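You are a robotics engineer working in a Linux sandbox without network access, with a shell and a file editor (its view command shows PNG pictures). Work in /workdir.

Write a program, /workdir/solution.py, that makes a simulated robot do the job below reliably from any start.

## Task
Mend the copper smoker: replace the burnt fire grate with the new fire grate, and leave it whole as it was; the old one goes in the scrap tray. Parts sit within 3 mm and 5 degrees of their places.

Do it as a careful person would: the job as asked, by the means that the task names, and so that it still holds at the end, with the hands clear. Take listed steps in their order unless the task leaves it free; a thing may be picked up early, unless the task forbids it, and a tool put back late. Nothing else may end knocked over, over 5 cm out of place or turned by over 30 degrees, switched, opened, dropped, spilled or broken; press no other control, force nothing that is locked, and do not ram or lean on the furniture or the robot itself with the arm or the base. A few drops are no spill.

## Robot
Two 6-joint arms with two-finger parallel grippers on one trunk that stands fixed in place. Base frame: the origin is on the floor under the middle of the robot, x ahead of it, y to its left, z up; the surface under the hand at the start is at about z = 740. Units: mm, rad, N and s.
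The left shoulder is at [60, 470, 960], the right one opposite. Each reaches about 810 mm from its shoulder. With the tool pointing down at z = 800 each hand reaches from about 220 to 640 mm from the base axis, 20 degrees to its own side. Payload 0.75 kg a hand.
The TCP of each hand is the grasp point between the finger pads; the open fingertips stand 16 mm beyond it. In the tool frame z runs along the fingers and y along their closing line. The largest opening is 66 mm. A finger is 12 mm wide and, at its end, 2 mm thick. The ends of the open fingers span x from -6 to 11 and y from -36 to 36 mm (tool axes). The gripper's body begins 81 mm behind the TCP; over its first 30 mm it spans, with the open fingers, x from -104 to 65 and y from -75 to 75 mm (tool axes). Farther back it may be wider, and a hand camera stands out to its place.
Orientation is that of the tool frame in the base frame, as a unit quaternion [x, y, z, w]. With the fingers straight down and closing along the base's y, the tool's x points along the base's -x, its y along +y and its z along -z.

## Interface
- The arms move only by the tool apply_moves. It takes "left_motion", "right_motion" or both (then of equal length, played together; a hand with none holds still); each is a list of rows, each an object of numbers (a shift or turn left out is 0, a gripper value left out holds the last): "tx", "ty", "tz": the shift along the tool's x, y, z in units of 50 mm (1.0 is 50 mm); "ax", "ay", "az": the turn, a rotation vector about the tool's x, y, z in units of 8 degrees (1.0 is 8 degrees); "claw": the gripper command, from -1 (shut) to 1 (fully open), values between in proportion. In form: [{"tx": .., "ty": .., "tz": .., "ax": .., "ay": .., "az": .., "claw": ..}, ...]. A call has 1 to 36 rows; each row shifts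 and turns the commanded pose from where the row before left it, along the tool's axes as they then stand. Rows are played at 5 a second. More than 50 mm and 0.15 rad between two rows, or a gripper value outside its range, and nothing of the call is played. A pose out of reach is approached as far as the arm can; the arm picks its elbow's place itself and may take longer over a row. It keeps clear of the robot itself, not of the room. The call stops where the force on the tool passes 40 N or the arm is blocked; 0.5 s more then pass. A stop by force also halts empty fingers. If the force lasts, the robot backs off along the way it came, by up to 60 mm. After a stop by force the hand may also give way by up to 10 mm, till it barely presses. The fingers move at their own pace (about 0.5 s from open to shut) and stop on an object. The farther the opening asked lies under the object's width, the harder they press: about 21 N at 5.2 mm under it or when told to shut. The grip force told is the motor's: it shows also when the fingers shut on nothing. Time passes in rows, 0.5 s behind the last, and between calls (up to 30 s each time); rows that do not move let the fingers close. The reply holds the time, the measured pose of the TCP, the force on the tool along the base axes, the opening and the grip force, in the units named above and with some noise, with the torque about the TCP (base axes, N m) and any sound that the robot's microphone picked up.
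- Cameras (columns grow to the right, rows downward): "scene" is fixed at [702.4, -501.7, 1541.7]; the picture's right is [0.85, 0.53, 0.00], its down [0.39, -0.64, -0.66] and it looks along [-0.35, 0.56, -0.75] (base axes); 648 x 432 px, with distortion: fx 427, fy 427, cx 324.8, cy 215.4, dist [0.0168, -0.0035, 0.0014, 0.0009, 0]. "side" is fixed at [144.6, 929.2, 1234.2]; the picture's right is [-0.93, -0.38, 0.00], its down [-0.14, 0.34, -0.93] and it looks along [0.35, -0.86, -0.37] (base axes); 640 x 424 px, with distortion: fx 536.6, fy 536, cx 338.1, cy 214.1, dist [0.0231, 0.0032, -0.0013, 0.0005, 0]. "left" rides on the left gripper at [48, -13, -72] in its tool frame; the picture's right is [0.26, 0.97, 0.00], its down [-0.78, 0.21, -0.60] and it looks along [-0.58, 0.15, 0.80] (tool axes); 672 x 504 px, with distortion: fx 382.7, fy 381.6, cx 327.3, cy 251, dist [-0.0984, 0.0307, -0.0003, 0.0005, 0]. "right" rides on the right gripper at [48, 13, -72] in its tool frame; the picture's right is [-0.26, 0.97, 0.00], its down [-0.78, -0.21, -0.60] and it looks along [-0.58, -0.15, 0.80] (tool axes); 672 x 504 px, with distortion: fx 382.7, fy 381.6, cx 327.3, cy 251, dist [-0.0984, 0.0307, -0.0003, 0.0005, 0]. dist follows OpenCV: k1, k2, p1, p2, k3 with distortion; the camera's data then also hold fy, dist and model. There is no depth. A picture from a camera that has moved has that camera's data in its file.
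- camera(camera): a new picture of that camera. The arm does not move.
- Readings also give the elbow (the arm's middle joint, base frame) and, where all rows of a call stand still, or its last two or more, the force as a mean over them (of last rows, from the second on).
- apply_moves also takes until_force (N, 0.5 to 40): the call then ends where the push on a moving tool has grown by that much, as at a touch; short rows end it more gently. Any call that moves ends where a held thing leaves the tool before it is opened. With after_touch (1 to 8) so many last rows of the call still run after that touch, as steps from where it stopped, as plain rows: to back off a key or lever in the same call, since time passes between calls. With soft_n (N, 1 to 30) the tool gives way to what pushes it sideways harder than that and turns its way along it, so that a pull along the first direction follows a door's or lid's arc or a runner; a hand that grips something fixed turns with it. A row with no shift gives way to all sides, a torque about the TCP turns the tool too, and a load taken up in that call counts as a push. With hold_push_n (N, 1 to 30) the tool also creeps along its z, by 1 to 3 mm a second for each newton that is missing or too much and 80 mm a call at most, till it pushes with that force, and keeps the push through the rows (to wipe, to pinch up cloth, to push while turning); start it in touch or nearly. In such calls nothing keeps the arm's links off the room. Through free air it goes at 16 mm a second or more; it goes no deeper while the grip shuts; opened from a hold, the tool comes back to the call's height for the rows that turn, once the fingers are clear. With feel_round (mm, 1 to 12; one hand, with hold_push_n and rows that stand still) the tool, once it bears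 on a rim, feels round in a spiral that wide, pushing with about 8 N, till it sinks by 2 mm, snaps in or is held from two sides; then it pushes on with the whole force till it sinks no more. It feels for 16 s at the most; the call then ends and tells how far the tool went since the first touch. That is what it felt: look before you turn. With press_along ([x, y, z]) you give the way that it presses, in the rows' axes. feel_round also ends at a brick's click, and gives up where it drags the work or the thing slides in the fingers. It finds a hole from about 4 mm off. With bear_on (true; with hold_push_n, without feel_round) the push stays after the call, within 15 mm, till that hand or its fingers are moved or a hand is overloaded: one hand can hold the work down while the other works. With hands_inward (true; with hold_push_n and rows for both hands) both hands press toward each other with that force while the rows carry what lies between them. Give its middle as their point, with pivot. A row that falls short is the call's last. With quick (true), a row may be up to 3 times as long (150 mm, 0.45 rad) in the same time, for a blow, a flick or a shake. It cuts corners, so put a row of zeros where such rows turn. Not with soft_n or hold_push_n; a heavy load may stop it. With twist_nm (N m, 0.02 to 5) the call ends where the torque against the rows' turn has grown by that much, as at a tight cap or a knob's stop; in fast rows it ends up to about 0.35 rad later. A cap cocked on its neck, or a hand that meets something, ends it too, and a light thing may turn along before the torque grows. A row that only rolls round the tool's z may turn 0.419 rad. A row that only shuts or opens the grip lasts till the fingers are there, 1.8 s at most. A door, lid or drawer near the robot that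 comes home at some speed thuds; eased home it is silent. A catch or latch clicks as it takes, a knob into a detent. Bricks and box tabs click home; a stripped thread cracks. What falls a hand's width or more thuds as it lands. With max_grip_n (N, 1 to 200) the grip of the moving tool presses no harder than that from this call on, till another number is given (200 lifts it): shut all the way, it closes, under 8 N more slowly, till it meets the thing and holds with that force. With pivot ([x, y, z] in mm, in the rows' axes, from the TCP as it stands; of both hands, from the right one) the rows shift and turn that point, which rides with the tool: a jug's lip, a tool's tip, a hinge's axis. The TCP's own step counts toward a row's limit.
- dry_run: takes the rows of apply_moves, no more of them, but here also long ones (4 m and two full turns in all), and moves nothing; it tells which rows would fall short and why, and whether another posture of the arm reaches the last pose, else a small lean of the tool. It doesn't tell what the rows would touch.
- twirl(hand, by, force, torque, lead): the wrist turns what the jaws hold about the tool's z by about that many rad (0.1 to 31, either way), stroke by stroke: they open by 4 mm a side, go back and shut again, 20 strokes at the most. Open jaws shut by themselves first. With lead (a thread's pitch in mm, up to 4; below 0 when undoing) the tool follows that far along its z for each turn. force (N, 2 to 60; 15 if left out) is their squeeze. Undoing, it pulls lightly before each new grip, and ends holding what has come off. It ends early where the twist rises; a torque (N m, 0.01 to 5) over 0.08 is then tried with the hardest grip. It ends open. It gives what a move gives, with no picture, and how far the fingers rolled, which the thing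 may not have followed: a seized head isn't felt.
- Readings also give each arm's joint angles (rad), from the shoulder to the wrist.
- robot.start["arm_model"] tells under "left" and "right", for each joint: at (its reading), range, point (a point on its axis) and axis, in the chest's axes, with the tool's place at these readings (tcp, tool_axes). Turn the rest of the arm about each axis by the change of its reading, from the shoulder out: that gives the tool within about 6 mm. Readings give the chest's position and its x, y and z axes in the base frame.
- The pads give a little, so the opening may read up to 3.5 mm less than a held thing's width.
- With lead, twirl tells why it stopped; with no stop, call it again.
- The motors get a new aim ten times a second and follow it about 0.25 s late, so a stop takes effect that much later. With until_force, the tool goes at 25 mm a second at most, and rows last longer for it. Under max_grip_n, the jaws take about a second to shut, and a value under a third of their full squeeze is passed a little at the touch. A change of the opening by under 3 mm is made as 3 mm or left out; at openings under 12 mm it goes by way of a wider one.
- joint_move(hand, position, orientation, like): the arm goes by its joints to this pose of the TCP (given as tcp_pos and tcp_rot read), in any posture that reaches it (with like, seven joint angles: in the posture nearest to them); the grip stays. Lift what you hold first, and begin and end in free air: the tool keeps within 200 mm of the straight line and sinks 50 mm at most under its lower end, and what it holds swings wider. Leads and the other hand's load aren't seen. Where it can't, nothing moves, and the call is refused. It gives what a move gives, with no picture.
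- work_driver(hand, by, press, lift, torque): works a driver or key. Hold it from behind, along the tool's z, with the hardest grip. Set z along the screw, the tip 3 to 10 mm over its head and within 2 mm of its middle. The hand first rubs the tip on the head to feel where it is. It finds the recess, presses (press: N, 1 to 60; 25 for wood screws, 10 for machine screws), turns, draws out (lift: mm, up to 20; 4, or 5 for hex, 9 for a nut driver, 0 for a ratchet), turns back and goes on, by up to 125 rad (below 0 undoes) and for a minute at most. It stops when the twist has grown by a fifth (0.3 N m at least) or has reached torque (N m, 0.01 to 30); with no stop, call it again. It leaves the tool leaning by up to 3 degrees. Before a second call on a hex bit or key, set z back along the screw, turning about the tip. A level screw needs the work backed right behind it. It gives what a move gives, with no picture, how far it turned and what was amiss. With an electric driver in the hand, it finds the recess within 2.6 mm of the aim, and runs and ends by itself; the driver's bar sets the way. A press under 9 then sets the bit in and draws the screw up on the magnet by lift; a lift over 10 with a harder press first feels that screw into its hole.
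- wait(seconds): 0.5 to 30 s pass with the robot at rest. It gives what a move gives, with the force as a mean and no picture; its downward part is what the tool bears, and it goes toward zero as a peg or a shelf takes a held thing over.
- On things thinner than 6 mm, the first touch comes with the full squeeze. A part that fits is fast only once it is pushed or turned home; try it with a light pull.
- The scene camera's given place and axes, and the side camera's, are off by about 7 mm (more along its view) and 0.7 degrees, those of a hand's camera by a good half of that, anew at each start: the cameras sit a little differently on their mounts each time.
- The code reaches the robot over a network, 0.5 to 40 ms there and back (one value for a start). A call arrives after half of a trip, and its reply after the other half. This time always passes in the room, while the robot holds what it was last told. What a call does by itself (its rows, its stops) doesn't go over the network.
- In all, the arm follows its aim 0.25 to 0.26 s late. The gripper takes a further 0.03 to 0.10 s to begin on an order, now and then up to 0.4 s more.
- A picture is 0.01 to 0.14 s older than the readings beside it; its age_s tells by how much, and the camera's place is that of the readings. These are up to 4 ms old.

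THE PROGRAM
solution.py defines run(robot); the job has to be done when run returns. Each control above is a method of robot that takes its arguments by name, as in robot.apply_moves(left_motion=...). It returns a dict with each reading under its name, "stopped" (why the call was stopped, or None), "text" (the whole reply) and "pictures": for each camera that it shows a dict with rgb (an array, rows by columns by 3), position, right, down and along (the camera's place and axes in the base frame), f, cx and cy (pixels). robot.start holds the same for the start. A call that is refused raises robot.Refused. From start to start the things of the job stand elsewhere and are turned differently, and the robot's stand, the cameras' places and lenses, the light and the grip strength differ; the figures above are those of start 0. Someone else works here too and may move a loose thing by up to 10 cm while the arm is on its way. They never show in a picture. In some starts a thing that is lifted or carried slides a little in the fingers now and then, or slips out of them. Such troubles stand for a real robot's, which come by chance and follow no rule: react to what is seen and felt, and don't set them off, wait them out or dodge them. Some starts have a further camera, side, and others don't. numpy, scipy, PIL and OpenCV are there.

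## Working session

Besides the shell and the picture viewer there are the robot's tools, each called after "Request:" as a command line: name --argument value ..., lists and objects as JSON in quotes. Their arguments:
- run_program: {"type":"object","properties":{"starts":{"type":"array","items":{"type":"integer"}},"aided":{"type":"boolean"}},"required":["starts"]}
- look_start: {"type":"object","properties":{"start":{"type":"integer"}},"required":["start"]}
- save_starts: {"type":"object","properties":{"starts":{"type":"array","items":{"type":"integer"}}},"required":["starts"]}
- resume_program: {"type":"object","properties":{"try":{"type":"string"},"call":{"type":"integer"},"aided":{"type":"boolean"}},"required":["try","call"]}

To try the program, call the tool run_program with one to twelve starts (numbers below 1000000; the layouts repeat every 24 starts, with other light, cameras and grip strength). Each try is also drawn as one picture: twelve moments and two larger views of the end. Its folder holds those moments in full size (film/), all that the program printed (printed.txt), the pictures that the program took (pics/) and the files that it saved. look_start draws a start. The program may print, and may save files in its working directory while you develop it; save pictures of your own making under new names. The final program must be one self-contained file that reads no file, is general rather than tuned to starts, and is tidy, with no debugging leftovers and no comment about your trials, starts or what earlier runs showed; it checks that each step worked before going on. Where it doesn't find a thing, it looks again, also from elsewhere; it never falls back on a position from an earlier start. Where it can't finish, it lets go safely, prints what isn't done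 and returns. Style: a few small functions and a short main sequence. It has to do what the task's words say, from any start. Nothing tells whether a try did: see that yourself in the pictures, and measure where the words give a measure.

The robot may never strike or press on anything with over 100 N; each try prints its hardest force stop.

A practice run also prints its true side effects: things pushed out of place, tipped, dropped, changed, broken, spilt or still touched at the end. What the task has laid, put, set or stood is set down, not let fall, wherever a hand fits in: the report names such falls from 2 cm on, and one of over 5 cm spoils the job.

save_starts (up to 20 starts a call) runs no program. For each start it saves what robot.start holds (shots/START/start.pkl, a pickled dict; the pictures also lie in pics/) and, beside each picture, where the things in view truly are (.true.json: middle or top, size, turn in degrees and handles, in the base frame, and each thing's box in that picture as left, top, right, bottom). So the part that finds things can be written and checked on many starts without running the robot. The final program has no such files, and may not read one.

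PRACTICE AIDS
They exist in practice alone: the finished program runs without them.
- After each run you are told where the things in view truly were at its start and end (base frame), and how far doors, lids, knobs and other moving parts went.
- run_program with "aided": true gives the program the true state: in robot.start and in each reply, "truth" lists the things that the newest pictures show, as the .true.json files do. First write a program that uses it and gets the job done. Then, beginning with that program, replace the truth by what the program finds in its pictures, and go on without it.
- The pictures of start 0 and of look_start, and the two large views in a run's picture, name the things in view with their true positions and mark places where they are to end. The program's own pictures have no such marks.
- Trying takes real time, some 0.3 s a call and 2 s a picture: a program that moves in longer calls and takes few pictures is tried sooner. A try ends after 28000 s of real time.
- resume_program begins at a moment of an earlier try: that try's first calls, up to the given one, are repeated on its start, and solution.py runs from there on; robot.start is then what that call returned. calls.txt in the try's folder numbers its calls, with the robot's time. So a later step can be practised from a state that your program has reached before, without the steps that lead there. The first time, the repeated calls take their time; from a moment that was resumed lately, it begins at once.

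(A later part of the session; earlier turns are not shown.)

Request:
run_program --starts '[99,100,101,102,103,104,105,117]'

```text
start 99: the program ran to its end; ended at 786 s after 434 calls; force stops 0; side effects: none; picture: runs/076_start99/film.png
truly, at the start (base frame, mm): copper smoker middle [405.0, 123.0, 807.0], turned -14.0 degrees; new fire grate middle [388.0, -60.0, 810.0], turned -149.0 degrees; spark screen middle [372.0, 131.0, 898.0], turned -14.0 degrees; smoker funnel top middle [372.0, 131.0, 905.0], turned -14.0 degrees; scrap tray top [540.0, -308.0, 744.0], turned -73.0 degrees; smoker leaflet middle [693.0, 230.0, 873.0], turned -98.0 degrees
truly, at the end (base frame, mm): copper smoker middle [404.0, 124.0, 807.0], turned -15.0 degrees; new fire grate middle [371.0, 132.0, 814.0], turned -118.0 degrees; fuel cartridge middle [371.0, 133.0, 829.0], turned -10.0 degrees; spark screen middle [371.0, 132.0, 898.0], turned -13.0 degrees; smoker funnel top middle [372.0, 133.0, 905.0], turned -14.0 degrees; burnt fire grate middle [546.0, -307.0, 814.0], turned -84.0 degrees; scrap tray top [540.0, -308.0, 744.0], turned -73.0 degrees; scrap tray middle [540.0, -308.0, 757.0], turned -73.0 degrees
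Done: the smoker is whole, with its new grate, and the burnt one is in the tray.

start 100: the program ran to its end; ended at 779 s after 426 calls; force stops 0; side effects: none; picture: runs/076_start100/film.png
truly, at the start (base frame, mm): copper smoker middle [406.0, 158.0, 807.0], turned 0.0 degrees; new fire grate middle [424.0, -2.0, 810.0], turned 3.0 degrees; spark screen middle [373.0, 158.0, 898.0], turned 0.0 degrees; smoker funnel top middle [373.0, 158.0, 905.0], turned 0.0 degrees; scrap tray top [433.0, -273.0, 744.0], turned -98.0 degrees; scrap tray middle [433.0, -273.0, 757.0], turned -98.0 degrees
truly, at the end (base frame, mm): copper smoker middle [405.0, 160.0, 807.0], turned 0.0 degrees; new fire grate middle [369.0, 160.0, 814.0], turned 28.0 degrees; fuel cartridge middle [370.0, 158.0, 829.0], turned 0.0 degrees; spark screen middle [369.0, 159.0, 898.0], turned 0.0 degrees; smoker funnel top middle [371.0, 159.0, 905.0], turned 0.0 degrees; burnt fire grate middle [437.0, -273.0, 814.0], turned -53.0 degrees; scrap tray top [433.0, -273.0, 744.0], turned -98.0 degrees; scrap tray middle [433.0, -273.0, 757.0], turned -98.0 degrees; smoker leaflet middle [676.0, 449.0, 873.0], turned -86.0 degrees
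Done: the smoker is whole, with its new grate, and the burnt one is in the tray.

start 101: the program ran to its end; ended at 1206 s after 514 calls; force stops 0; side effects: cs old grate was dropped, not set down; picture: runs/076_start101/film.png
truly, at the start (base frame, mm): copper smoker middle [342.0, 122.0, 807.0], turned -51.0 degrees; new fire grate middle [500.0, 194.0, 810.0], turned -69.0 degrees; fuel cartridge middle [320.0, 148.0, 829.0], turned -51.0 degrees; spark screen middle [320.0, 148.0, 898.0], turned -51.0 degrees; smoker funnel top middle [320.0, 148.0, 905.0], turned -51.0 degrees; scrap tray top [538.0, -242.0, 744.0], turned -118.0 degrees; scrap tray middle [538.0, -242.0, 757.0], turned -118.0 degrees
truly, at the end (base frame, mm): copper smoker middle [340.0, 124.0, 808.0], turned -51.0 degrees; new fire grate middle [500.0, 194.0, 810.0], turned -69.0 degrees; steel fire liner middle [260.0, 312.0, 796.0], turned -38.0 degrees; fuel cartridge middle [437.0, 312.0, 805.0], turned -23.0 degrees; spark screen middle [325.0, 600.0, 754.0], turned 26.0 degrees; smoker funnel top middle [341.0, 406.0, 797.0], turned 76.0 degrees; burnt fire grate middle [224.0, 79.0, 764.0], turned 105.0 degrees; scrap tray top [538.0, -242.0, 744.0], turned -118.0 degrees; smoker leaflet middle [602.0, 491.0, 873.0], turned -87.0 degrees; scrap tray middle [538.0, -242.0, 757.0], turned -118.0 degrees
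  !! 176 stopped in row 7 (right hand): the held thing left the tool; the commanded pose is now the measured one {} []
SLIP burnt grate [284. -53. 796.] 379.5
Mishap: the burnt grate slipped out of the fingers
Mishap: the burnt grate is not where it was
Mishap: the burnt grate is nowhere to be seen
Mishap: the left arm cannot reach [ 279.  251. 1155.]
Mishap: the burnt grate is nowhere to be seen
Mishap: the burnt grate is nowhere to be seen
Mishap: the left arm cannot reach [ 279.  251. 1155.]
Mishap: the burnt grate is nowhere to be seen
Mishap: the burnt grate is nowhere to be seen
Not done: the burnt grate is not in place in the tray; the new grate is not in place in the smoker; the liner is not in place in the smoker; the fuel cartridge is not in place in the smoker; the spark screen is not in place in the smoker; the funnel top is not in place in the smoker.

start 102: the program ran to its end; ended at 752 s after 395 calls; force stops 0; side effects: none; picture: runs/076_start102/film.png
truly, at the start (base frame, mm): copper smoker middle [400.0, 132.0, 807.0], turned -38.0 degrees; new fire grate middle [490.0, -107.0, 810.0], turned 9.0 degrees; spark screen middle [373.0, 153.0, 898.0], turned -38.0 degrees; smoker funnel top middle [373.0, 153.0, 905.0], turned -38.0 degrees; scrap tray top [489.0, -317.0, 744.0], turned -63.0 degrees; scrap tray middle [489.0, -317.0, 757.0], turned -63.0 degrees
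truly, at the end (base frame, mm): copper smoker middle [398.0, 133.0, 807.0], turned -39.0 degrees; new fire grate middle [372.0, 155.0, 814.0], turned 55.0 degrees; fuel cartridge middle [374.0, 154.0, 829.0], turned -38.0 degrees; spark screen middle [373.0, 154.0, 898.0], turned -37.0 degrees; smoker funnel top middle [372.0, 154.0, 905.0], turned -38.0 degrees; burnt fire grate middle [492.0, -318.0, 814.0], turned -104.0 degrees; scrap tray top [489.0, -317.0, 744.0], turned -63.0 degrees; scrap tray middle [489.0, -317.0, 757.0], turned -63.0 degrees
Done: the smoker is whole, with its new grate, and the burnt one is in the tray.

start 103: the program ran to its end; ended at 839 s after 468 calls; force stops 0; side effects: none; picture: runs/076_start103/film.png
truly, at the start (base frame, mm): copper smoker middle [476.0, 207.0, 807.0], turned -8.0 degrees; new fire grate middle [586.0, -99.0, 810.0], turned 134.0 degrees; smoker funnel top middle [443.0, 211.0, 905.0], turned -8.0 degrees; scrap tray top [391.0, -289.0, 744.0], turned -76.0 degrees; scrap tray middle [391.0, -289.0, 757.0], turned -76.0 degrees; smoker leaflet middle [699.0, 218.0, 873.0], turned -92.0 degrees
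truly, at the end (base frame, mm): copper smoker middle [473.0, 208.0, 807.0], turned -8.0 degrees; new fire grate middle [440.0, 213.0, 814.0], turned 176.0 degrees; fuel cartridge middle [440.0, 212.0, 829.0], turned -9.0 degrees; spark screen middle [440.0, 213.0, 898.0], turned -9.0 degrees; smoker funnel top middle [440.0, 213.0, 905.0], turned -8.0 degrees; burnt fire grate middle [389.0, -289.0, 814.0], turned -63.0 degrees; scrap tray top [391.0, -289.0, 744.0], turned -76.0 degrees; scrap tray middle [391.0, -289.0, 757.0], turned -76.0 degrees
Mishap: the new grate is no longer under the hand
Mishap: the new grate has been moved
Mishap: the liner has slid too far in the fingers
Done: the smoker is whole, with its new grate, and the burnt one is in the tray.

start 104: the program ran to its end; ended at 763 s after 418 calls; force stops 0; side effects: none; picture: runs/076_start104/film.png
truly, at the start (base frame, mm): copper smoker middle [393.0, 102.0, 807.0], turned 1.0 degrees; new fire grate middle [389.0, -124.0, 810.0], turned -93.0 degrees; smoker funnel top middle [360.0, 101.0, 905.0], turned 1.0 degrees; scrap tray top [530.0, -275.0, 744.0], turned -92.0 degrees; scrap tray middle [530.0, -275.0, 757.0], turned -92.0 degrees
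truly, at the end (base frame, mm): copper smoker middle [389.0, 103.0, 807.0], turned 1.0 degrees; new fire grate middle [355.0, 102.0, 814.0], turned -65.0 degrees; fuel cartridge middle [355.0, 103.0, 829.0], turned -3.0 degrees; spark screen middle [356.0, 102.0, 898.0], turned -4.0 degrees; smoker funnel top middle [356.0, 102.0, 905.0], turned 1.0 degrees; burnt fire grate middle [534.0, -276.0, 814.0], turned -56.0 degrees; scrap tray top [530.0, -275.0, 744.0], turned -92.0 degrees; smoker leaflet middle [629.0, 422.0, 873.0], turned -109.0 degrees; scrap tray middle [530.0, -275.0, 757.0], turned -92.0 degrees
Mishap: the fuel cartridge has slid too far in the fingers
Done: the smoker is whole, with its new grate, and the burnt one is in the tray.

start 105: the program ran to its end; ended at 810 s after 443 calls; force stops 0; side effects: none; picture: runs/076_start105/film.png
truly, at the start (base frame, mm): copper smoker middle [477.0, 92.0, 807.0], turned -28.0 degrees; new fire grate middle [420.0, -101.0, 810.0], turned 51.0 degrees; smoker funnel top middle [447.0, 108.0, 905.0], turned -28.0 degrees; scrap tray top [459.0, -267.0, 744.0], turned -100.0 degrees; scrap tray middle [459.0, -267.0, 757.0], turned -100.0 degrees
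truly, at the end (base frame, mm): copper smoker middle [473.0, 95.0, 807.0], turned -27.0 degrees; new fire grate middle [444.0, 110.0, 814.0], turned 92.0 degrees; fuel cartridge middle [443.0, 110.0, 829.0], turned -27.0 degrees; spark screen middle [443.0, 109.0, 898.0], turned -28.0 degrees; smoker funnel top middle [443.0, 110.0, 905.0], turned -28.0 degrees; burnt fire grate middle [464.0, -268.0, 814.0], turned -86.0 degrees; scrap tray top [459.0, -267.0, 744.0], turned -100.0 degrees; scrap tray middle [459.0, -267.0, 757.0], turned -100.0 degrees
  !! 151 stopped in row 11 (left hand): the held thing left the tool; the commanded pose is now the measured one {} []
SLIP burnt grate [440. 111. 795.] 335.8
Mishap: the burnt grate slipped out of the fingers
Done: the smoker is whole, with its new grate, and the burnt one is in the tray.

start 117: the program ran to its end; ended at 690 s after 348 calls; force stops 0; side effects: none; picture: runs/076_start117/film.png
truly, at the start (base frame, mm): copper smoker middle [453.0, 227.0, 807.0], turned 10.0 degrees; new fire grate middle [481.0, 65.0, 810.0], turned 37.0 degrees; spark screen middle [419.0, 221.0, 898.0], turned 10.0 degrees; smoker funnel top middle [419.0, 221.0, 905.0], turned 10.0 degrees; scrap tray top [395.0, -151.0, 744.0], turned -124.0 degrees; scrap tray middle [395.0, -151.0, 757.0], turned -124.0 degrees
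truly, at the end (base frame, mm): copper smoker middle [452.0, 227.0, 807.0], turned 9.0 degrees; new fire grate middle [418.0, 221.0, 814.0], turned 46.0 degrees; fuel cartridge middle [419.0, 222.0, 829.0], turned 9.0 degrees; spark screen middle [418.0, 221.0, 898.0], turned 10.0 degrees; smoker funnel top middle [419.0, 222.0, 905.0], turned 10.0 degrees; burnt fire grate middle [400.0, -153.0, 814.0], turned -47.0 degrees; scrap tray top [395.0, -151.0, 744.0], turned -124.0 degrees; scrap tray middle [395.0, -151.0, 757.0], turned -124.0 degrees
Done: the smoker is whole, with its new grate, and the burnt one is in the tray.
```

```bash
cd /workdir; ls runs/076_start101 | head -50; cat runs/076_start101/printed.txt | tail -30; tail -40 runs/076_start101/log.txt
```

```text
FITS.pkl
LOG.pkl
calls.txt
ck119.pkl
ck139.pkl
ck161.pkl
ck188.pkl
ck52.pkl
ck75.pkl
ck99.pkl
film
film.png
log.txt
pics
printed.txt
solution.py
stock1.pkl
stock3.pkl
stock4.pkl
stock6.pkl
stock7.pkl
survey2.pkl
  !! 176 stopped in row 7 (right hand): the held thing left the tool; the commanded pose is now the measured one {} []
SLIP burnt grate [284. -53. 796.] 379.5
Mishap: the burnt grate slipped out of the fingers
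Mishap: the burnt grate is not where it was
Mishap: the burnt grate is nowhere to be seen
Mishap: the left arm cannot reach [ 279.  251. 1155.]
Mishap: the burnt grate is nowhere to be seen
Mishap: the burnt grate is nowhere to be seen
Mishap: the left arm cannot reach [ 279.  251. 1155.]
Mishap: the burnt grate is nowhere to be seen
Mishap: the burnt grate is nowhere to be seen
Not done: the burnt grate is not in place in the tray; the new grate is not in place in the smoker; the liner is not in place in the smoker; the fuel cartridge is not in place in the smoker; the spark screen is not in place in the smoker; the funnel top is not in place in the smoker.
hunt bur @317.8 146.9 840.3 d(317.8 146.9 840.3) t(0.0 -0.1) 0.28
hunt bur @323.6 69.4 742.5 d(323.6 69.4 742.5) t(0.0 0.0) 0.23
hunt bur @433.5 101.4 777.6 d(433.5 101.4 777.6) t(-51.2 -25.7) 0.18
hunt bur @323.6 69.3 742.6 d(323.6 69.3 742.6) t(0.0 0.0) 0.23
hunt bur @488.1 -141.6 782.9 d(488.1 -141.6 782.9) t(-23.8 -49.9) 0.24
MISHAP the burnt grate is nowhere to be seen smo
MISHAP the left arm cannot reach [ 279.  251. 1155.] smo
hunt bur @345.3 169.8 743.4 d(345.3 169.8 743.4) t(0.0 0.0) 0.21
hunt bur @319.1 118.4 855.4 d(319.1 118.4 855.4) t(-0.0 0.0) 0.19
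hunt bur @318.8 146.6 840.4 d(318.8 146.6 840.4) t(-0.1 -0.0) 0.31
hunt bur @323.4 69.7 740.5 d(323.4 69.7 740.5) t(0.1 0.0) 0.24
hunt bur @450.8 80.6 779.8 d(450.8 80.6 779.8) t(-55.8 -0.9) 0.23
hunt bur @323.4 69.7 740.5 d(323.4 69.7 740.5) t(0.1 0.0) 0.23
hunt bur @488.0 -141.9 783.2 d(488.0 -141.9 783.2) t(-23.4 -49.9) 0.23
MISHAP the burnt grate is nowhere to be seen smo
hunt bur @343.8 170.8 743.4 d(343.8 170.8 743.4) t(0.1 0.0) 0.20
hunt bur @323.8 123.3 854.6 d(323.8 123.3 854.6) t(0.1 0.1) 0.19
hunt bur @318.4 146.7 840.3 d(318.4 146.7 840.3) t(0.0 -0.1) 0.28
hunt bur @323.5 69.5 743.2 d(323.5 69.5 743.2) t(0.1 0.0) 0.23
hunt bur @274.4 69.6 778.6 d(274.4 69.6 778.6) t(56.0 12.1) 0.19
hunt bur @323.5 69.5 743.3 d(323.5 69.5 743.3) t(0.1 0.0) 0.23
hunt bur @488.1 -141.8 783.5 d(488.1 -141.8 783.5) t(-23.6 -49.8) 0.23
MISHAP the burnt grate is nowhere to be seen smo
MISHAP the left arm cannot reach [ 279.  251. 1155.] smo
hunt bur @344.5 174.2 741.4 d(344.5 174.2 741.4) t(-0.0 0.0) 0.21
hunt bur @319.1 119.9 855.4 d(319.1 119.9 855.4) t(0.1 0.1) 0.18
hunt bur @318.6 146.5 840.9 d(318.6 146.5 840.9) t(-0.0 -0.0) 0.31
hunt bur @323.5 69.5 742.0 d(323.5 69.5 742.0) t(0.1 0.0) 0.23
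hunt bur @428.0 111.5 778.0 d(428.0 111.5 778.0) t(-47.0 -32.8) 0.18
hunt bur @323.5 69.5 742.0 d(323.5 69.5 742.0) t(0.1 0.0) 0.23
hunt bur @481.7 -137.3 784.0 d(481.7 -137.3 784.0) t(-21.2 -50.9) 0.23
MISHAP the burnt grate is nowhere to be seen smo
hunt bur @343.9 171.8 743.0 d(343.9 171.8 743.0) t(0.1 -0.0) 0.19
hunt bur @320.0 120.7 856.9 d(320.0 120.7 856.9) t(0.1 0.0) 0.18
hunt bur @318.9 146.2 840.6 d(318.9 146.2 840.6) t(0.0 -0.0) 0.30
hunt bur @323.6 69.2 743.4 d(323.6 69.2 743.4) t(0.1 0.0) 0.22
hunt bur @428.1 111.9 779.1 d(428.1 111.9 779.1) t(-46.9 -32.9) 0.19
hunt bur @323.6 69.2 743.4 d(323.6 69.2 743.4) t(0.1 0.0) 0.22
hunt bur @481.4 -138.6 784.0 d(481.4 -138.6 784.0) t(-21.0 -50.9) 0.24
MISHAP the burnt grate is nowhere to be seen smo
```

View /workdir/runs/076_start101/film.png

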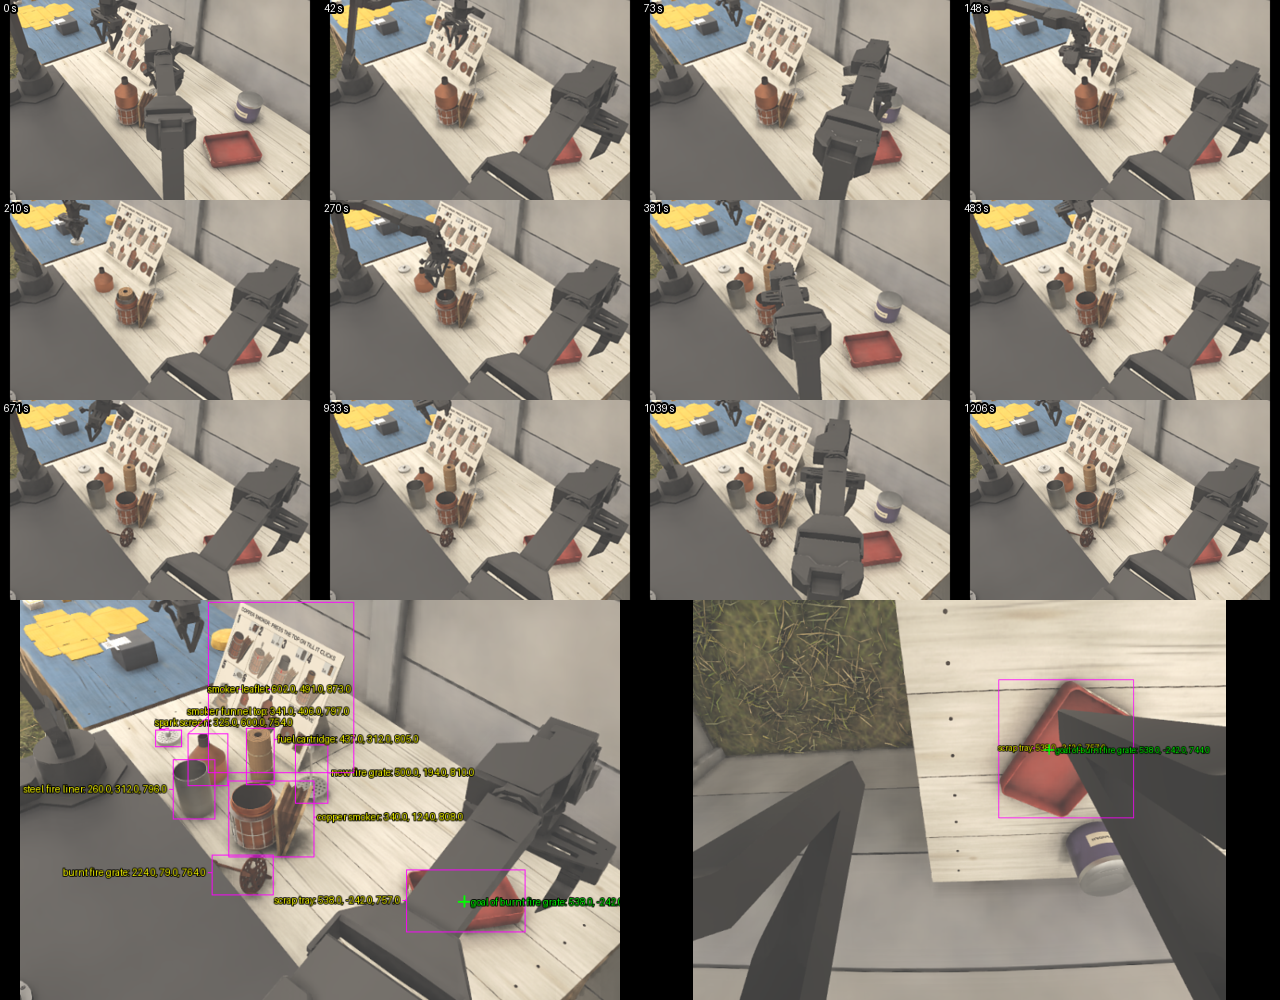

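```bash
cd /workdir; cat dev/e_part.py; sed -n 1,140p dev/h_job.py
```

```text
from collections import namedtuple
from itertools import product
from d_arm import *


# ---------------------------------------------------------------- round parts

PAD = np.array([4.0, 0.0, 8.0])
FAINT, LIKELY, SURE, CERTAIN = 0.25, 0.3, 0.42, 0.55
Grip = namedtuple("Grip", "height aside opening width squeeze")


class Thing:
    """Something round about its own z, which starts at its foot.

    `outline` runs round its wall as (radius, height); `rings` are the circles that show as edges.
    With `copper`, the picture is redder outside a ring, or inside if its radius is negative.
    `seat` is its foot's height over the smoker's; on the way there it meets something at each of its `gates`.
    Fallen over, it comes to rest with one of its `tilts`, in degrees. `grip` takes it by its head, `tail` by its other end.
    `site` says how it was last seen to stand, and `perch` at what height if it is caught on something in the smoker."""

    def __init__(self, name, outline, rings, seat=0, gates=(), grip=None, tail=None, tilts=(), copper=False):
        self.name, self.outline, self.rings = name, np.array(outline, float), np.array(rings, float)
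        self.seat, self.gates, self.grip, self.tail, self.tilts, self.copper = seat, gates, grip, tail, tilts, copper
        self.radius, self.height = self.outline.max(0)
        self.flip = tipped(0, [np.pi, 0, 0], self.height / 2)
        self.pose, self.site, self.perch, self.tries = None, None, 0, 0

    @property
    def place(self):
        return self.pose[:3, 3]

    @property
    def middle(self):
        return carry(self.pose, UP * self.height / 2)

    def hides(self, points, eye):
        """Which of these points its wall hides from the eye; all in its own axes."""
        (r0, z0), (r1, z1) = self.outline[:-1].T, self.outline[1:].T
        z1 = np.where(z1 == z0, z0 - 0.05, z1)
        slope, ray = (r1 - r0) / (z1 - z0), eye - points
        wall, rise = r0 + slope * (points[:, 2:] - z0), slope * ray[:, 2:]
        a = (ray[:, :2] ** 2).sum(1, keepdims=True) - rise ** 2
        b = (ray[:, :2] * points[:, :2]).sum(1, keepdims=True) - rise * wall
        spare = b * b - a * ((points[:, :2] ** 2).sum(1, keepdims=True) - wall ** 2)
        t = (np.array([-1, 1])[:, None, None] * np.sqrt(np.abs(spare)) - b) / (a + 1e-12)
        along = (points[:, 2:] + t * ray[:, 2:] - z0) / (z1 - z0)
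        far = t * np.linalg.norm(ray, axis=1, keepdims=True) > 1.0
        return ((spare > 0) & far & (t < 1) & (along >= 0) & (along <= 1)).any((0, 2))

    def distance(self, points):
        """How far these points, in its own axes, lie outside it."""
        here, a, b = np.c_[level(points, [0, 0]), points[:, 2]][:, None], self.outline[:-1], self.outline[1:]
        along = np.clip(((here - a) * (b - a)).sum(2) / ((b - a) ** 2).sum(1), 0, 1)
        walls = (here[..., 1] > a[:, 1]) & (here[..., 1] < b[:, 1]) & (here[..., 0] < a[:, 0] + (b - a)[:, 0] * along)
        return np.linalg.norm(a + (b - a) * along[..., None] - here, axis=2).min(1) * np.where(walls.any(1), -1, 1)

    def edges(self, pose, eye, others=(), pitch=3.0):
        """Points and tangents, in its own axes, of the rings and side lines that the eye sees when it has this pose."""
        own = carry(np.linalg.inv(pose), eye)
        points, tangents, clear = [], [], []
        for r, z in self.rings:
            if abs(own[2] - z) < 0.3 * np.hypot(*own[:2]) and r < self.rings[self.rings[:, 1] == z, 0].max():
                continue
            angle = np.linspace(0, 2 * np.pi, int((abs(r) * 3 + 50) / pitch), endpoint=False)
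            out = np.c_[np.cos(angle), np.sin(angle), 0 * angle]
            points.append(out * r + UP * z), tangents.append(np.cross(UP, out)), clear.append(0 * out)
        for (r0, z0), (r1, z1) in zip(self.outline, self.outline[1:]):
            cosine = (r0 + (own[2] - z0) * (r1 - r0) / max(z1 - z0, 1e-6)) / np.hypot(*own[:2])
            if z1 - z0 > 8 and abs(cosine) < 1 and not self.copper:
                for angle in np.arctan2(own[1], own[0]) + np.arccos(cosine) * np.array([-1, 1]):
                    out = np.array([np.cos(angle), np.sin(angle), 0])
                    line = np.linspace(out * r0 + UP * z0, out * r1 + UP * z1, int((z1 - z0) / pitch / 1.5) + 3)[1:-1]
                    points.append(line), tangents.append(0 * line + unit(out * (r1 - r0) + UP * (z1 - z0))), clear.append(0 * line + out * 0.3)
        points, tangents = np.vstack(points), np.vstack(tangents)
        hidden = self.hides(points + np.vstack(clear), own)
        for other in others:
            riding = level(other.place, self.place) < 30
            into = np.linalg.inv(shifted(other.pose, (pose[:3, 3] - self.place) * [1, 1, 0] * riding))
            hidden |= other.hides(carry(into @ pose, points), carry(into, eye))
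        return points[~hidden], tangents[~hidden]

    def fit(self, views, start, spread, others=(), pivot=0):
        """The pose near `start` that matches the pictures best, and the share of its edges that they show."""
        def pose_of(state):
            return start @ tipped(state[:3], np.r_[state[3:], 0], pivot)

        state, share = fit_edges(views, lambda v, s: (*self.edges(pose_of(s), v.eye, others), pose_of), np.zeros(5), spread, (4, 3, 2), self.copper)
        return pose_of(state), share

    def best_fit(self, views, starts, *how):
        """The best fit from any of these poses, tried also a little nearer to the eye and farther from it."""
        found = best(self.fit(views, start, *how) for start in starts)
        ray = unit(carry(found[0], UP * self.height) - views[-1].eye)
        return best([found] + [self.fit(views, shifted(found[0], ray * d), *how) for d in (-2, 2) if not self.copper])

    def likeness(self, views, pose, shifts, step, others=()):
        """How well the pictures show it at each of these shifts from the pose, which lie `step` apart."""
        shown, seen = np.zeros(len(shifts)), np.zeros(len(shifts))
        tiles = np.unique(np.round(shifts / 70), axis=0, return_inverse=True)[1].ravel()
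        probes = carry(pose, self.rings[:, 1:] * UP) + grid([-40, 0, 40], [-40, 0, 40], [0])[:, None]
        for view, tile in product(views, range(tiles.max() + 1)):
            k = tiles == tile
            middle = shifts[k].mean(0)
            if sample(view.free, view.pixels(probes + middle)).any():
                points, tangents = self.edges(shifted(pose, middle), view.eye, others, 3 + step)
                if len(points):
                    points = carry(pose, points)
                    scale = view.focal[0] / np.linalg.norm(points + middle - view.eye, axis=1).mean()
                    blur = 1.5 ** np.clip(np.round(np.log(0.45 * step * scale) / np.log(1.5)), 0, 4)
                    evidence, free = view.evidence(points + shifts[k, None], tangents @ pose[:3, :3].T, blur, self.copper)
                    shown[k] += evidence.sum(1)
                    seen[k] += free.sum(1)
        return shown / (seen + 0.25 * seen.max() + 1)

    def search_near(self, views, pose, reach, others=()):
        """Looks for it within a few millimetres of this pose. Returns the best pose and its share."""
        near = grid(np.arange(-reach, reach + 0.1), np.arange(-reach, reach + 0.1), [0] if self.copper else [-2.5, 0, 2.5])
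        starts = [np.zeros(3), *peaks(near, self.likeness(views, pose, near, 1, others), 1.5, 3)]
        spread = [2, 2, 0.2 if self.copper else 1, 0.003, 0.003]
        return self.best_fit(views, [shifted(pose, start) for start in starts], spread, others)

    def search(self, views, pose, reach, others=()):
        """The same, within a wide `reach` (x, y) of this pose, wherever nothing else stands."""
        shifts = grid(np.arange(-reach[0], reach[0] + 1, 4), np.arange(-reach[1], reach[1] + 1, 4), [0])
        for other in others:
            if level(other.place, self.place) > 30:
                shifts = shifts[level(shifts + pose[:3, 3], other.place) > 45]
        starts = peaks(shifts, self.likeness(views, pose, shifts, 4, others), 12, 5)
        return best(self.search_near(views, shifted(pose, start), 6, others) for start in starts)

    def likeliest(self, views, poses, shifts, step, others=()):
        """These poses, each moved by the best of these shifts, in the order in which the pictures show them best."""
        scores = np.array([self.likeness(views, pose, shifts, step, others) for pose in poses])
        return [shifted(poses[k], shifts[scores[k].argmax()]) for k in np.argsort(-scores.max(1))]

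    def search_in_hand(self, view, pose, others=()):
        """Its pose between the fingers, where it may have slid or swung from this one, and the share of its edges shown."""
        shifts = grid(np.arange(-9, 9.1, 1.5), [0], np.arange(-21, 6.1, 1.5)) @ pose[:3, :3].T
        swung = [pose @ tipped(0, [0, swing, 0], self.grip.height) for swing in np.arange(-0.16, 0.161, 0.02)]
        how = [1.5, 1, 1.5, 0.015, 0.015], others, self.grip.height
        stayed, slid = self.fit([view], pose, *how), self.best_fit([view], self.likeliest([view], swung, shifts, 1.5, others)[:4], *how)
        return slid if slid[1] > max(stayed[1] + 0.08, SURE + 0.03) else stayed

    def lying(self, place, tilt, heading):
        """Its pose when it lies on the table with its middle over this place and its head that way."""
        axes = turn(UP * heading) @ turn([0, tilt, 0])
        depth = (self.outline @ [np.sin(tilt), -np.cos(tilt)]).max()
        return frame([*(place[:2] - axes[:2, 2] * self.height / 2), TABLE + depth], axes)

    def search_lying(self, views, pose, others=()):
        """Looks for it close to this lying pose, from which it may have rolled a little."""
        for step in (3.5, 1.2):
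            around = np.arange(-3, 4) * step
            turned = [pose @ tipped(0, pose[2, :3] * angle, self.height / 2) for angle in around / 50]
            pose = self.likeliest(views, turned, grid(around, around, [0]), step, others)[0]
        return best(self.fit(views, shifted(pose, pose[:3, 1] * aside), [1, 2, 2, 0.03, 0.015], others, self.height / 2) for aside in range(-6, 7, 2))

    def search_fallen(self, views, place, reach, others=()):
        """Looks for it lying in any way within a wide `reach` (x, y) of this place."""
        shifts = grid(np.arange(-reach[0], reach[0] + 1, 8), np.arange(-reach[1], reach[1] + 1, 8), [0])
        for other in others:
            shifts = shifts[level(shifts + place, other.middle) > 45]
        poses = [self.lying(place, *np.radians(angles)) for angles in product(self.tilts, range(0, 360, 15))]
        scores = np.array([self.likeness(views[::2], pose, shifts, 8) for pose in poses])
        starts = peaks(np.c_[shifts[:, :2], np.arange(len(shifts))], scores.max(0), 15, 8)
        return best(self.search_lying(views, shifted(poses[scores[:, k].argmax()], shifts[k]), others) for k in np.int32(starts)[:, 2])


def peaks(shifts, scores, apart, count):
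    """The best few shifts that lie well apart."""
    shifts, found = shifts[np.argsort(-scores)], []
    while len(shifts) and len(found) < count:
        found.append(shifts[0])
        shifts = shifts[level(shifts, shifts[0]) > apart]
    return found


def best(fits):
    return max(fits, key=lambda fit: fit[1])


def tipped(shift, tilt, pivot):
    """A shift, and a tilt about the point of z at this height."""
    return frame(shift + UP * pivot - turn(tilt) @ UP * pivot, turn(tilt))


def make_things():
    """The smoker's body, the burnt grate, the new one, and what stands on a grate from the inside out."""
    rim, roll = Grip(106, 36.5, 20, 2, 15), Grip(123, 0, 66, 53, 10)
    grate = ([(39.1, 17.5), (39.1, 19.5), (2.9, 19.5), (2.9, 120), (6.8, 124), (6.8, 135.6), (3.9, 140), (0, 140)],
             [(39.1, 19.5), (6.8, 124), (6.8, 135.6), (3.9, 140)],
             4, (120, 102.5), Grip(130, 0, 32, 12.5, 200), Grip(80, 0, 32, 5, 200), [105.5, 90])
    return [
        Thing("smoker's body", [(51, 0), (51, 4), (42.2, 4), (42.2, 93), (51, 93), (51, 95.7), (42.2, 95.7), (42.2, 103), (45.9, 103),
                                (45.9, 107.5), (42.2, 107.5), (42.2, 120), (40.3, 120), (40.3, 4), (0, 4)],
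              [(40.3, 120), (-45.9, 107.5)], copper=True),
        Thing("burnt grate", *grate),
        Thing("new grate", *grate),
        Thing("liner", [(37.8, 0), (37.8, 108), (36.85, 112), (35.25, 112), (35.25, 0)],
              [(37.8, 0), (36.85, 112), (35.25, 112), (35.25, 0)], 24, (144, 120), rim, rim, [90]),
        Thing("fuel cartridge", [(27.8, 0), (28.2, 12), (28.2, 118), (28, 130), (9.65, 130), (9.65, 0)],
              [(27.8, 0)] + [(r, 130) for r in (28, 25.5, 23.85, 13.6, 11.9, 9.65)], 24, (144,), roll, roll, [90]),
        Thing("spark screen", [(31.9, 0), (31.9, 12), (6.9, 12), (6.9, 25.6), (5, 28), (0, 28)],
              [(31.9, 0), (31.9, 12), (6.9, 12), (6.9, 25.6), (5, 28)], 144, (154,), Grip(23, 0, 32, 12.5, 200)),
        Thing("funnel top", [(45.3, 0), (45.3, 50), (12.5, 89.6), (12.5, 114), (10.3, 114), (10.3, 89.6)],
              [(45.3, 0), (45.3, 50), (12.5, 89.6), (12.5, 114), (10.3, 114)],
              108, (172, 120), Grip(102, 0, 46, 23.8, 200), Grip(107, 44.5, 20, 1.5, 15), [117, 90])]
from g_plan import *
from collections import Counter
from copy import copy
from functools import partial
from dv import say  #dbg
import dv  #dbg


# ---------------------------------------------------------------- finding things again

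VIEWPOINTS = [(20, 0, 75), (120, 0, 150), (60, 90, 130), (60, -90, 130)]
SIDE_VIEWS = [(20, -115), (60, 120), (100, 105), (-30, -110), (100, -80)]


def resting(bench, thing):
    """Its pose if it stands upright on what is under it."""
    return frame([*thing.place[:2], bench.ground(thing)[1]])


def recognise(bench, thing, view, reach=0):
    """Updates where the thing stands, along with what it stands in. Says whether the picture shows it."""
    stack = bench.stack() if thing in bench.stack() else [thing]
    lead = thing if thing in bench.layers or thing.perch else stack[0]
    pose, share = lead.search_near([view], resting(bench, lead), 6, bench.near(lead))
    say('rec', lead, pose, share, views=[view], others=bench.near(lead))  #dbg
    if share < SURE + 0.1 and reach:
        far = lead.search([view], resting(bench, lead), (reach, reach), bench.near(lead))
        pose, share = far if far[1] > share + 0.05 else (pose, share)
        say('WIDE', lead, *far, views=[view], others=bench.near(lead))  #dbg
    if share < SURE:
        return False
    shift = (pose[:3, 3] - lead.place) * [1, 1, 0]
    for part in stack:
        part.pose = pose if part is lead else shifted(part.pose, shift * (np.linalg.norm(shift) > 2.5))
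    for part in [t for t in stack if t in (bench.body, thing) and t is not lead]:
        pose, share = part.search_near([view], resting(bench, part), 4, bench.near(part))
        say(' +', part, pose, share, views=[view], others=bench.near(part))  #dbg
        if share > FAINT:
            part.pose = pose
        elif part is thing:
            return False
    return True


def rest(bench, arm):
    if level(arm.pose[:3, 3], arm.home[:3, 3]) > 20:
        travel(bench, arm, arm.home)


def call_on(bench, arm):
    """Takes the other arm out of this one's way."""
    for other in bench.arms:
        if other is not arm:
            rest(bench, other)
    bench.busy = arm


def viewpoint(arm, point, back, aside, up):
    heading = arm.bearing(point)
    return frame(point + turn(UP * heading) @ [-back, aside, up], hand_axes(heading))


def check_tray(bench, arm, view):
    """Says whether the tray is where it was. In doubt it looks from farther off, and follows the tray if that has been moved."""
    votes = [redness(view, bench.old)]
    say(f'tray {tray_share(votes[0], bench.tray):.2f} of {tray_share(abs(votes[0]), bench.tray):.2f}', bench.old)  #dbg
    if tray_share(votes[0], bench.tray) > 0.5 * tray_share(np.abs(votes[0]), bench.tray) + 0.01:
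        return True
    for offset in VIEWPOINTS[1:]:
        travel(bench, arm, freed(bench, arm, viewpoint(arm, bench.tray[:3, 3] + UP * 140, *offset)), rest=2)
        votes.append(redness(arm.look(), bench.old))
    tray, share = find_tray(pooled(votes))
    say(f'TRAY {tray_share(pooled(votes), bench.tray):.2f}', bench.old, tray, share, bench.tray)  #dbg
    if share < max(tray_share(pooled(votes), bench.tray) + 0.1, 0.3):
        return True
    bench.tray = tray
    return False


def look_at(bench, arm, thing, offset):
    head = resting(bench, thing)[:3, 3] + UP * thing.height
    travel(bench, arm, freed(bench, arm, viewpoint(arm, head, *offset)), claw=1, rest=2)
    return arm.look()


def locate(bench, arm, thing):
    """Looks at the thing with the empty hand, from further places if need be, till it is seen where it was expected."""
    offsets = list(VIEWPOINTS)
    for count in range(7):
        expected, view = thing.place, look_at(bench, arm, thing, offsets[0])
        if not recognise(bench, thing, view, 200 if count else 120):
            offsets.append(offsets.pop(0))
        elif level(thing.place, expected) < 20:
            if bench.ground(thing)[0] == "tray":
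                check_tray(bench, arm, view)
            thing.site = bench.site_of(thing)
            return
    thing.site = "lost"
    raise Trouble(f"the {thing.name} is not where it was")


def hunt(bench, thing, views):
    """Finds a thing that has gone astray: in or on the smoker, standing on the table, or fallen over."""
    last, others = np.r_[thing.place[:2], TABLE], [t for t in bench.things if t is not thing and t.site != "lost"]
    thing.pose, thing.perch = bench.body.pose, 0
    showing = [view for view in views if sample(view.free, view.pixels(thing.place[None] + UP * 130))[0]] or views
    seated, *perched = (thing.search(showing, shifted(thing.pose, UP * height), (20, 20), others) for height in (thing.seat, *thing.gates))
    finds = [(seated[0], seated[1] + 0.1), *perched]
    thing.pose = frame(0)
    for (place, reach), fallen in product(((last, (200, 200)), (MIDDLE, (280, 680))), range(1 + bool(thing.tilts))):
        if best(finds)[1] < CERTAIN:
            finds.append(thing.search_fallen(views, place, reach, others) if fallen else thing.search(views, frame(place), reach, others))
    pose, share = best(finds)
    for f in finds: say('hunt', thing, *f)  #dbg
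    thing.pose = pose if share > SURE else frame(last)
    if share <= SURE:
        raise Impasse(f"the {thing.name} is nowhere to be seen")
    if pose[2, 2] > 0.5:
        thing.site, thing.perch = None, (pose[2, 3] - TABLE) * (pose[2, 3] > TABLE + thing.seat + 6)
    else:
        thing.site = "tray" if thing is bench.old and bench.in_tray(thing.middle) else "lying"
        if thing.tail is thing.grip:
            thing.pose = min(pose, pose @ thing.flip, key=lambda either: level(either[:3, 3], last))


def take_stock(bench):
    """Looks over the whole table again and finds whatever is not where it was."""
    views, rise = [], RISES[bench.searches % len(RISES)]
    bench.searches += 1
    for arm in bench.arms:
        call_on(bench, arm)
        rest(bench, arm)
        for place in SURVEY:
            arm.go(shifted(arm.around(*place), UP * rise), step=30, claw=1, rest=2)
            views.append(arm.look())
    dv.dump((views, bench), f'stock{bench.searches}.pkl')  #dbg
    bench.bellows, bench.bare = find_bellows(views, bench.body.place), np.maximum(bench.bare, bare_table(views))
    for thing in bench.things:
        if thing.site in ("table", "lying", "askew") and thing.fit(views, thing.pose, [3, 3, 3, 0.01, 0.01], bench.near(thing))[1] < SURE:
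            thing.site = "lost"
```

```bash
cd /workdir; sed -n 165,200p runs/076_start101/calls.txt | cut -c1-200; ls runs/076_start101/pics | head -80 | tr '\n' ' '; grep -n "" runs/076_start101/log.txt | sed -n 40,90p
```

```text
165 363.8 s apply_moves
166 363.8 s camera
167 365.5 s apply_moves
168 368.0 s apply_moves
169 368.9 s apply_moves
170 369.8 s apply_moves
171 370.9 s apply_moves
172 372.4 s apply_moves
173 374.6 s apply_moves
174 376.9 s apply_moves
175 376.9 s camera
176 379.5 s apply_moves
177 381.0 s apply_moves
178 383.2 s apply_moves
179 384.5 s apply_moves
180 385.2 s joint_move
181 386.6 s apply_moves
182 386.6 s camera
183 389.7 s apply_moves
184 389.8 s camera
185 393.8 s apply_moves
186 393.8 s camera
187 397.1 s apply_moves
188 397.1 s camera
189 405.8 s apply_moves
190 412.0 s apply_moves
191 412.0 s camera
192 415.3 s apply_moves
193 415.3 s camera
194 418.4 s apply_moves
195 418.4 s camera
196 422.6 s apply_moves
197 422.7 s camera
198 425.9 s apply_moves
199 425.9 s camera
200 429.2 s apply_moves
000_left.json 000_left.png 000_right.json 000_right.png 000_scene.json 000_scene.png 000_side.json 000_side.png 006_left.json 006_left.png 009_left.json 009_left.png 011_left.json 011_left.png 014_left.json 014_left.png 016_left.json 016_left.png 019_left.json 019_left.png 022_left.json 022_left.png 024_left.json 024_left.png 027_left.json 027_left.png 029_left.json 029_left.png 032_left.json 032_left.png 034_left.json 034_left.png 038_right.json 038_right.png 041_right.json 041_right.png 043_right.json 043_right.png 046_right.json 046_right.png 048_right.json 048_right.png 051_right.json 051_right.png 054_right.json 054_right.png 056_right.json 056_right.png 059_right.json 059_right.png 061_right.json 061_right.png 064_right.json 064_right.png 066_right.json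 066_right.png 070_left.json 070_left.png 073_left.json 073_left.png 081_left.json 081_left.png 085_left.json 085_left.png 094_left.json 094_left.png 097_left.json 097_left.png 099_left.json 099_left.png 109_left.json 109_left.png 113_left.json 113_left.png 122_left.json 122_left.png 124_left.json 124_left.png 126_left.json 126_left.png 40:low fue @436.2 307.9 740.6 d(0.2 -0.1 0.6) t(0.0 0.0) 54.50 F(3.0 -0.9 3.4) n114 
41:rec fue @435.2 308.5 740.5 d(-1.0 0.6 -0.1) t(0.3 -0.0) 0.87
42:TRUTH table fue F(10.2 -5.7 0.3) n119  true None body None me 435.2 308.5 740.5
43:CK 119 smo
44:PLAN left 0 [260 308 740] lin
45:rec lin @317.8 146.0 765.0 d(-0.3 -0.2 1.0) t(0.1 0.0) 0.89
46: + smo @318.2 145.8 740.0 d(-0.0 0.1 -0.0) t(0.0 0.0) 1.00
47:rec lin @317.6 145.8 764.7 d(-0.2 -0.3 -0.3) t(0.2 0.1) 0.90
48: + smo @318.1 145.8 740.0 d(-0.1 0.0 0.0) t(0.0 -0.0) 1.00
49:grip lin @317.0 146.7 763.6 d(-0.5 0.9 -1.0) t(0.2 -0.1) 2.60 F(0.7 -0.5 8.2) n126 
50:hold lin @316.1 145.2 895.8 d(-0.1 -1.9 0.6) t(-0.0 -0.1) 0.93 F(0.3 0.7 -8.2) n129 
51:hold lin @259.6 308.6 786.2 d(-0.0 -0.2 -0.0) t(0.0 0.1) 0.92 F(0.7 -1.4 3.6) n131 
52:low lin @259.3 307.0 776.4 d(-0.7 -1.0 0.2) t(0.1 -0.0) 2.60 F(1.2 -0.4 3.4) n132 
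53:low lin @260.5 307.8 748.5 d(0.5 -0.2 0.5) t(-0.0 -0.1) 2.60 F(-0.3 -2.5 2.8) n133 
54:low lin @258.9 308.4 740.8 d(-1.1 0.4 0.8) t(0.1 0.2) 2.60 F(0.8 -2.6 5.7) n134 
55:rec lin @259.1 308.6 741.2 d(0.2 0.2 0.4) t(0.1 0.0) 0.80
56:TRUTH table lin F(6.7 -6.0 -1.2) n139  true None body None me 259.1 308.6 741.2
57:CK 139 smo
58:PLAN left 6 [260 -28 740] bur
59:rec smo @317.9 145.7 740.0 d(-0.1 -0.1 -0.1) t(0.0 -0.0) 1.00
60: + bur @316.5 146.7 748.5 d(-1.6 0.5 4.5) t(0.1 0.1) 0.49
61:rec smo @317.7 145.7 740.0 d(-0.2 -0.0 0.1) t(0.0 -0.0) 0.97
62: + bur @316.6 146.2 746.8 d(0.2 -0.5 -1.8) t(0.1 0.1) 0.52
63:grip bur @316.6 145.1 747.3 d(0.0 -1.2 0.6) t(0.1 0.4) 12.50 F(0.6 -1.0 0.6) n148 
64:hold bur @317.1 143.2 866.2 d(2.5 -2.4 -2.4) t(-0.4 0.4) 0.68 F(-0.6 0.5 -7.7) n151 
65:hold bur @256.9 -28.2 776.9 d(0.0 -0.2 -0.6) t(0.5 -0.5) 0.75 F(1.9 -6.7 3.3) n153 
66:low bur @262.6 -26.2 764.8 d(2.6 1.8 -1.7) t(0.1 -0.1) 12.50 F(3.0 -10.2 1.3) n154 
67:low bur @260.4 -28.6 749.3 d(0.4 -0.6 1.3) t(-0.2 0.1) 12.50 F(1.0 -1.2 4.2) n155 
68:low bur @262.5 -27.4 740.8 d(2.5 0.6 0.8) t(0.1 0.1) 12.50 F(0.6 -4.0 4.0) n156 
69:rec bur @262.8 -27.4 740.5 d(0.3 -0.1 -0.3) t(0.2 0.1) 0.71
70:TRUTH table bur F(0.0 1.1 -5.7) n161  true None body None me 262.8 -27.4 740.5
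71:CK 161 smo
72:PLAN right 6 [ 540. -248.  744.] bur
73:rec bur @262.5 -27.1 741.7 d(-0.3 0.3 1.2) t(0.1 -0.1) 0.73
74:rec bur @262.8 -26.5 740.4 d(0.4 0.6 -1.3) t(0.1 -0.1) 0.70
75:grip bur @262.9 -26.0 740.8 d(0.1 0.6 0.4) t(0.0 -0.2) 12.50 F(1.4 1.4 0.9) n172 
76:hold bur @261.3 -31.9 774.4 d(-0.1 0.5 -0.2) t(0.1 1.4) 0.73 F(0.7 0.6 -7.4) n175 
77:MISHAP the burnt grate slipped out of the fingers smo
78:rec bur @280.6 -46.8 737.5 d(-3.5 5.7 -2.5) t(-0.0 -0.0) 0.09
79:WIDE bur @325.2 72.7 741.4 d(41.1 125.3 1.4) t(0.0 -0.0) 0.38
80:rec bur @279.1 -45.0 742.8 d(-5.0 7.6 2.8) t(0.0 0.0) 0.12
81:WIDE bur @330.4 82.4 742.9 d(46.3 135.0 2.9) t(-0.0 0.0) 0.48
82:rec bur @330.8 81.8 737.6 d(0.5 -0.6 -5.3) t(0.0 0.0) 0.36
83:WIDE bur @322.8 67.6 739.0 d(-7.6 -14.8 -4.0) t(0.1 -0.1) 0.42
84:rec bur @329.4 78.8 741.6 d(-0.9 -3.6 -1.3) t(-0.0 0.0) 0.36
85:WIDE bur @327.3 70.3 742.6 d(-3.0 -12.1 -0.3) t(0.0 -0.0) 0.46
86:FOUND table bur F(-5.1 -18.3 -6.6) n188  true None body None me 327.3 70.3 742.6
87:CK 188 smo
88:PLAN left 6 [260 -28 740] bur
89:rec bur @322.6 72.9 742.6 d(-4.7 2.6 -0.0) t(-0.0 -0.0) 0.18
90:WIDE bur @366.1 20.3 738.5 d(38.7 -50.0 -4.1) t(0.0 0.0) 0.25
```

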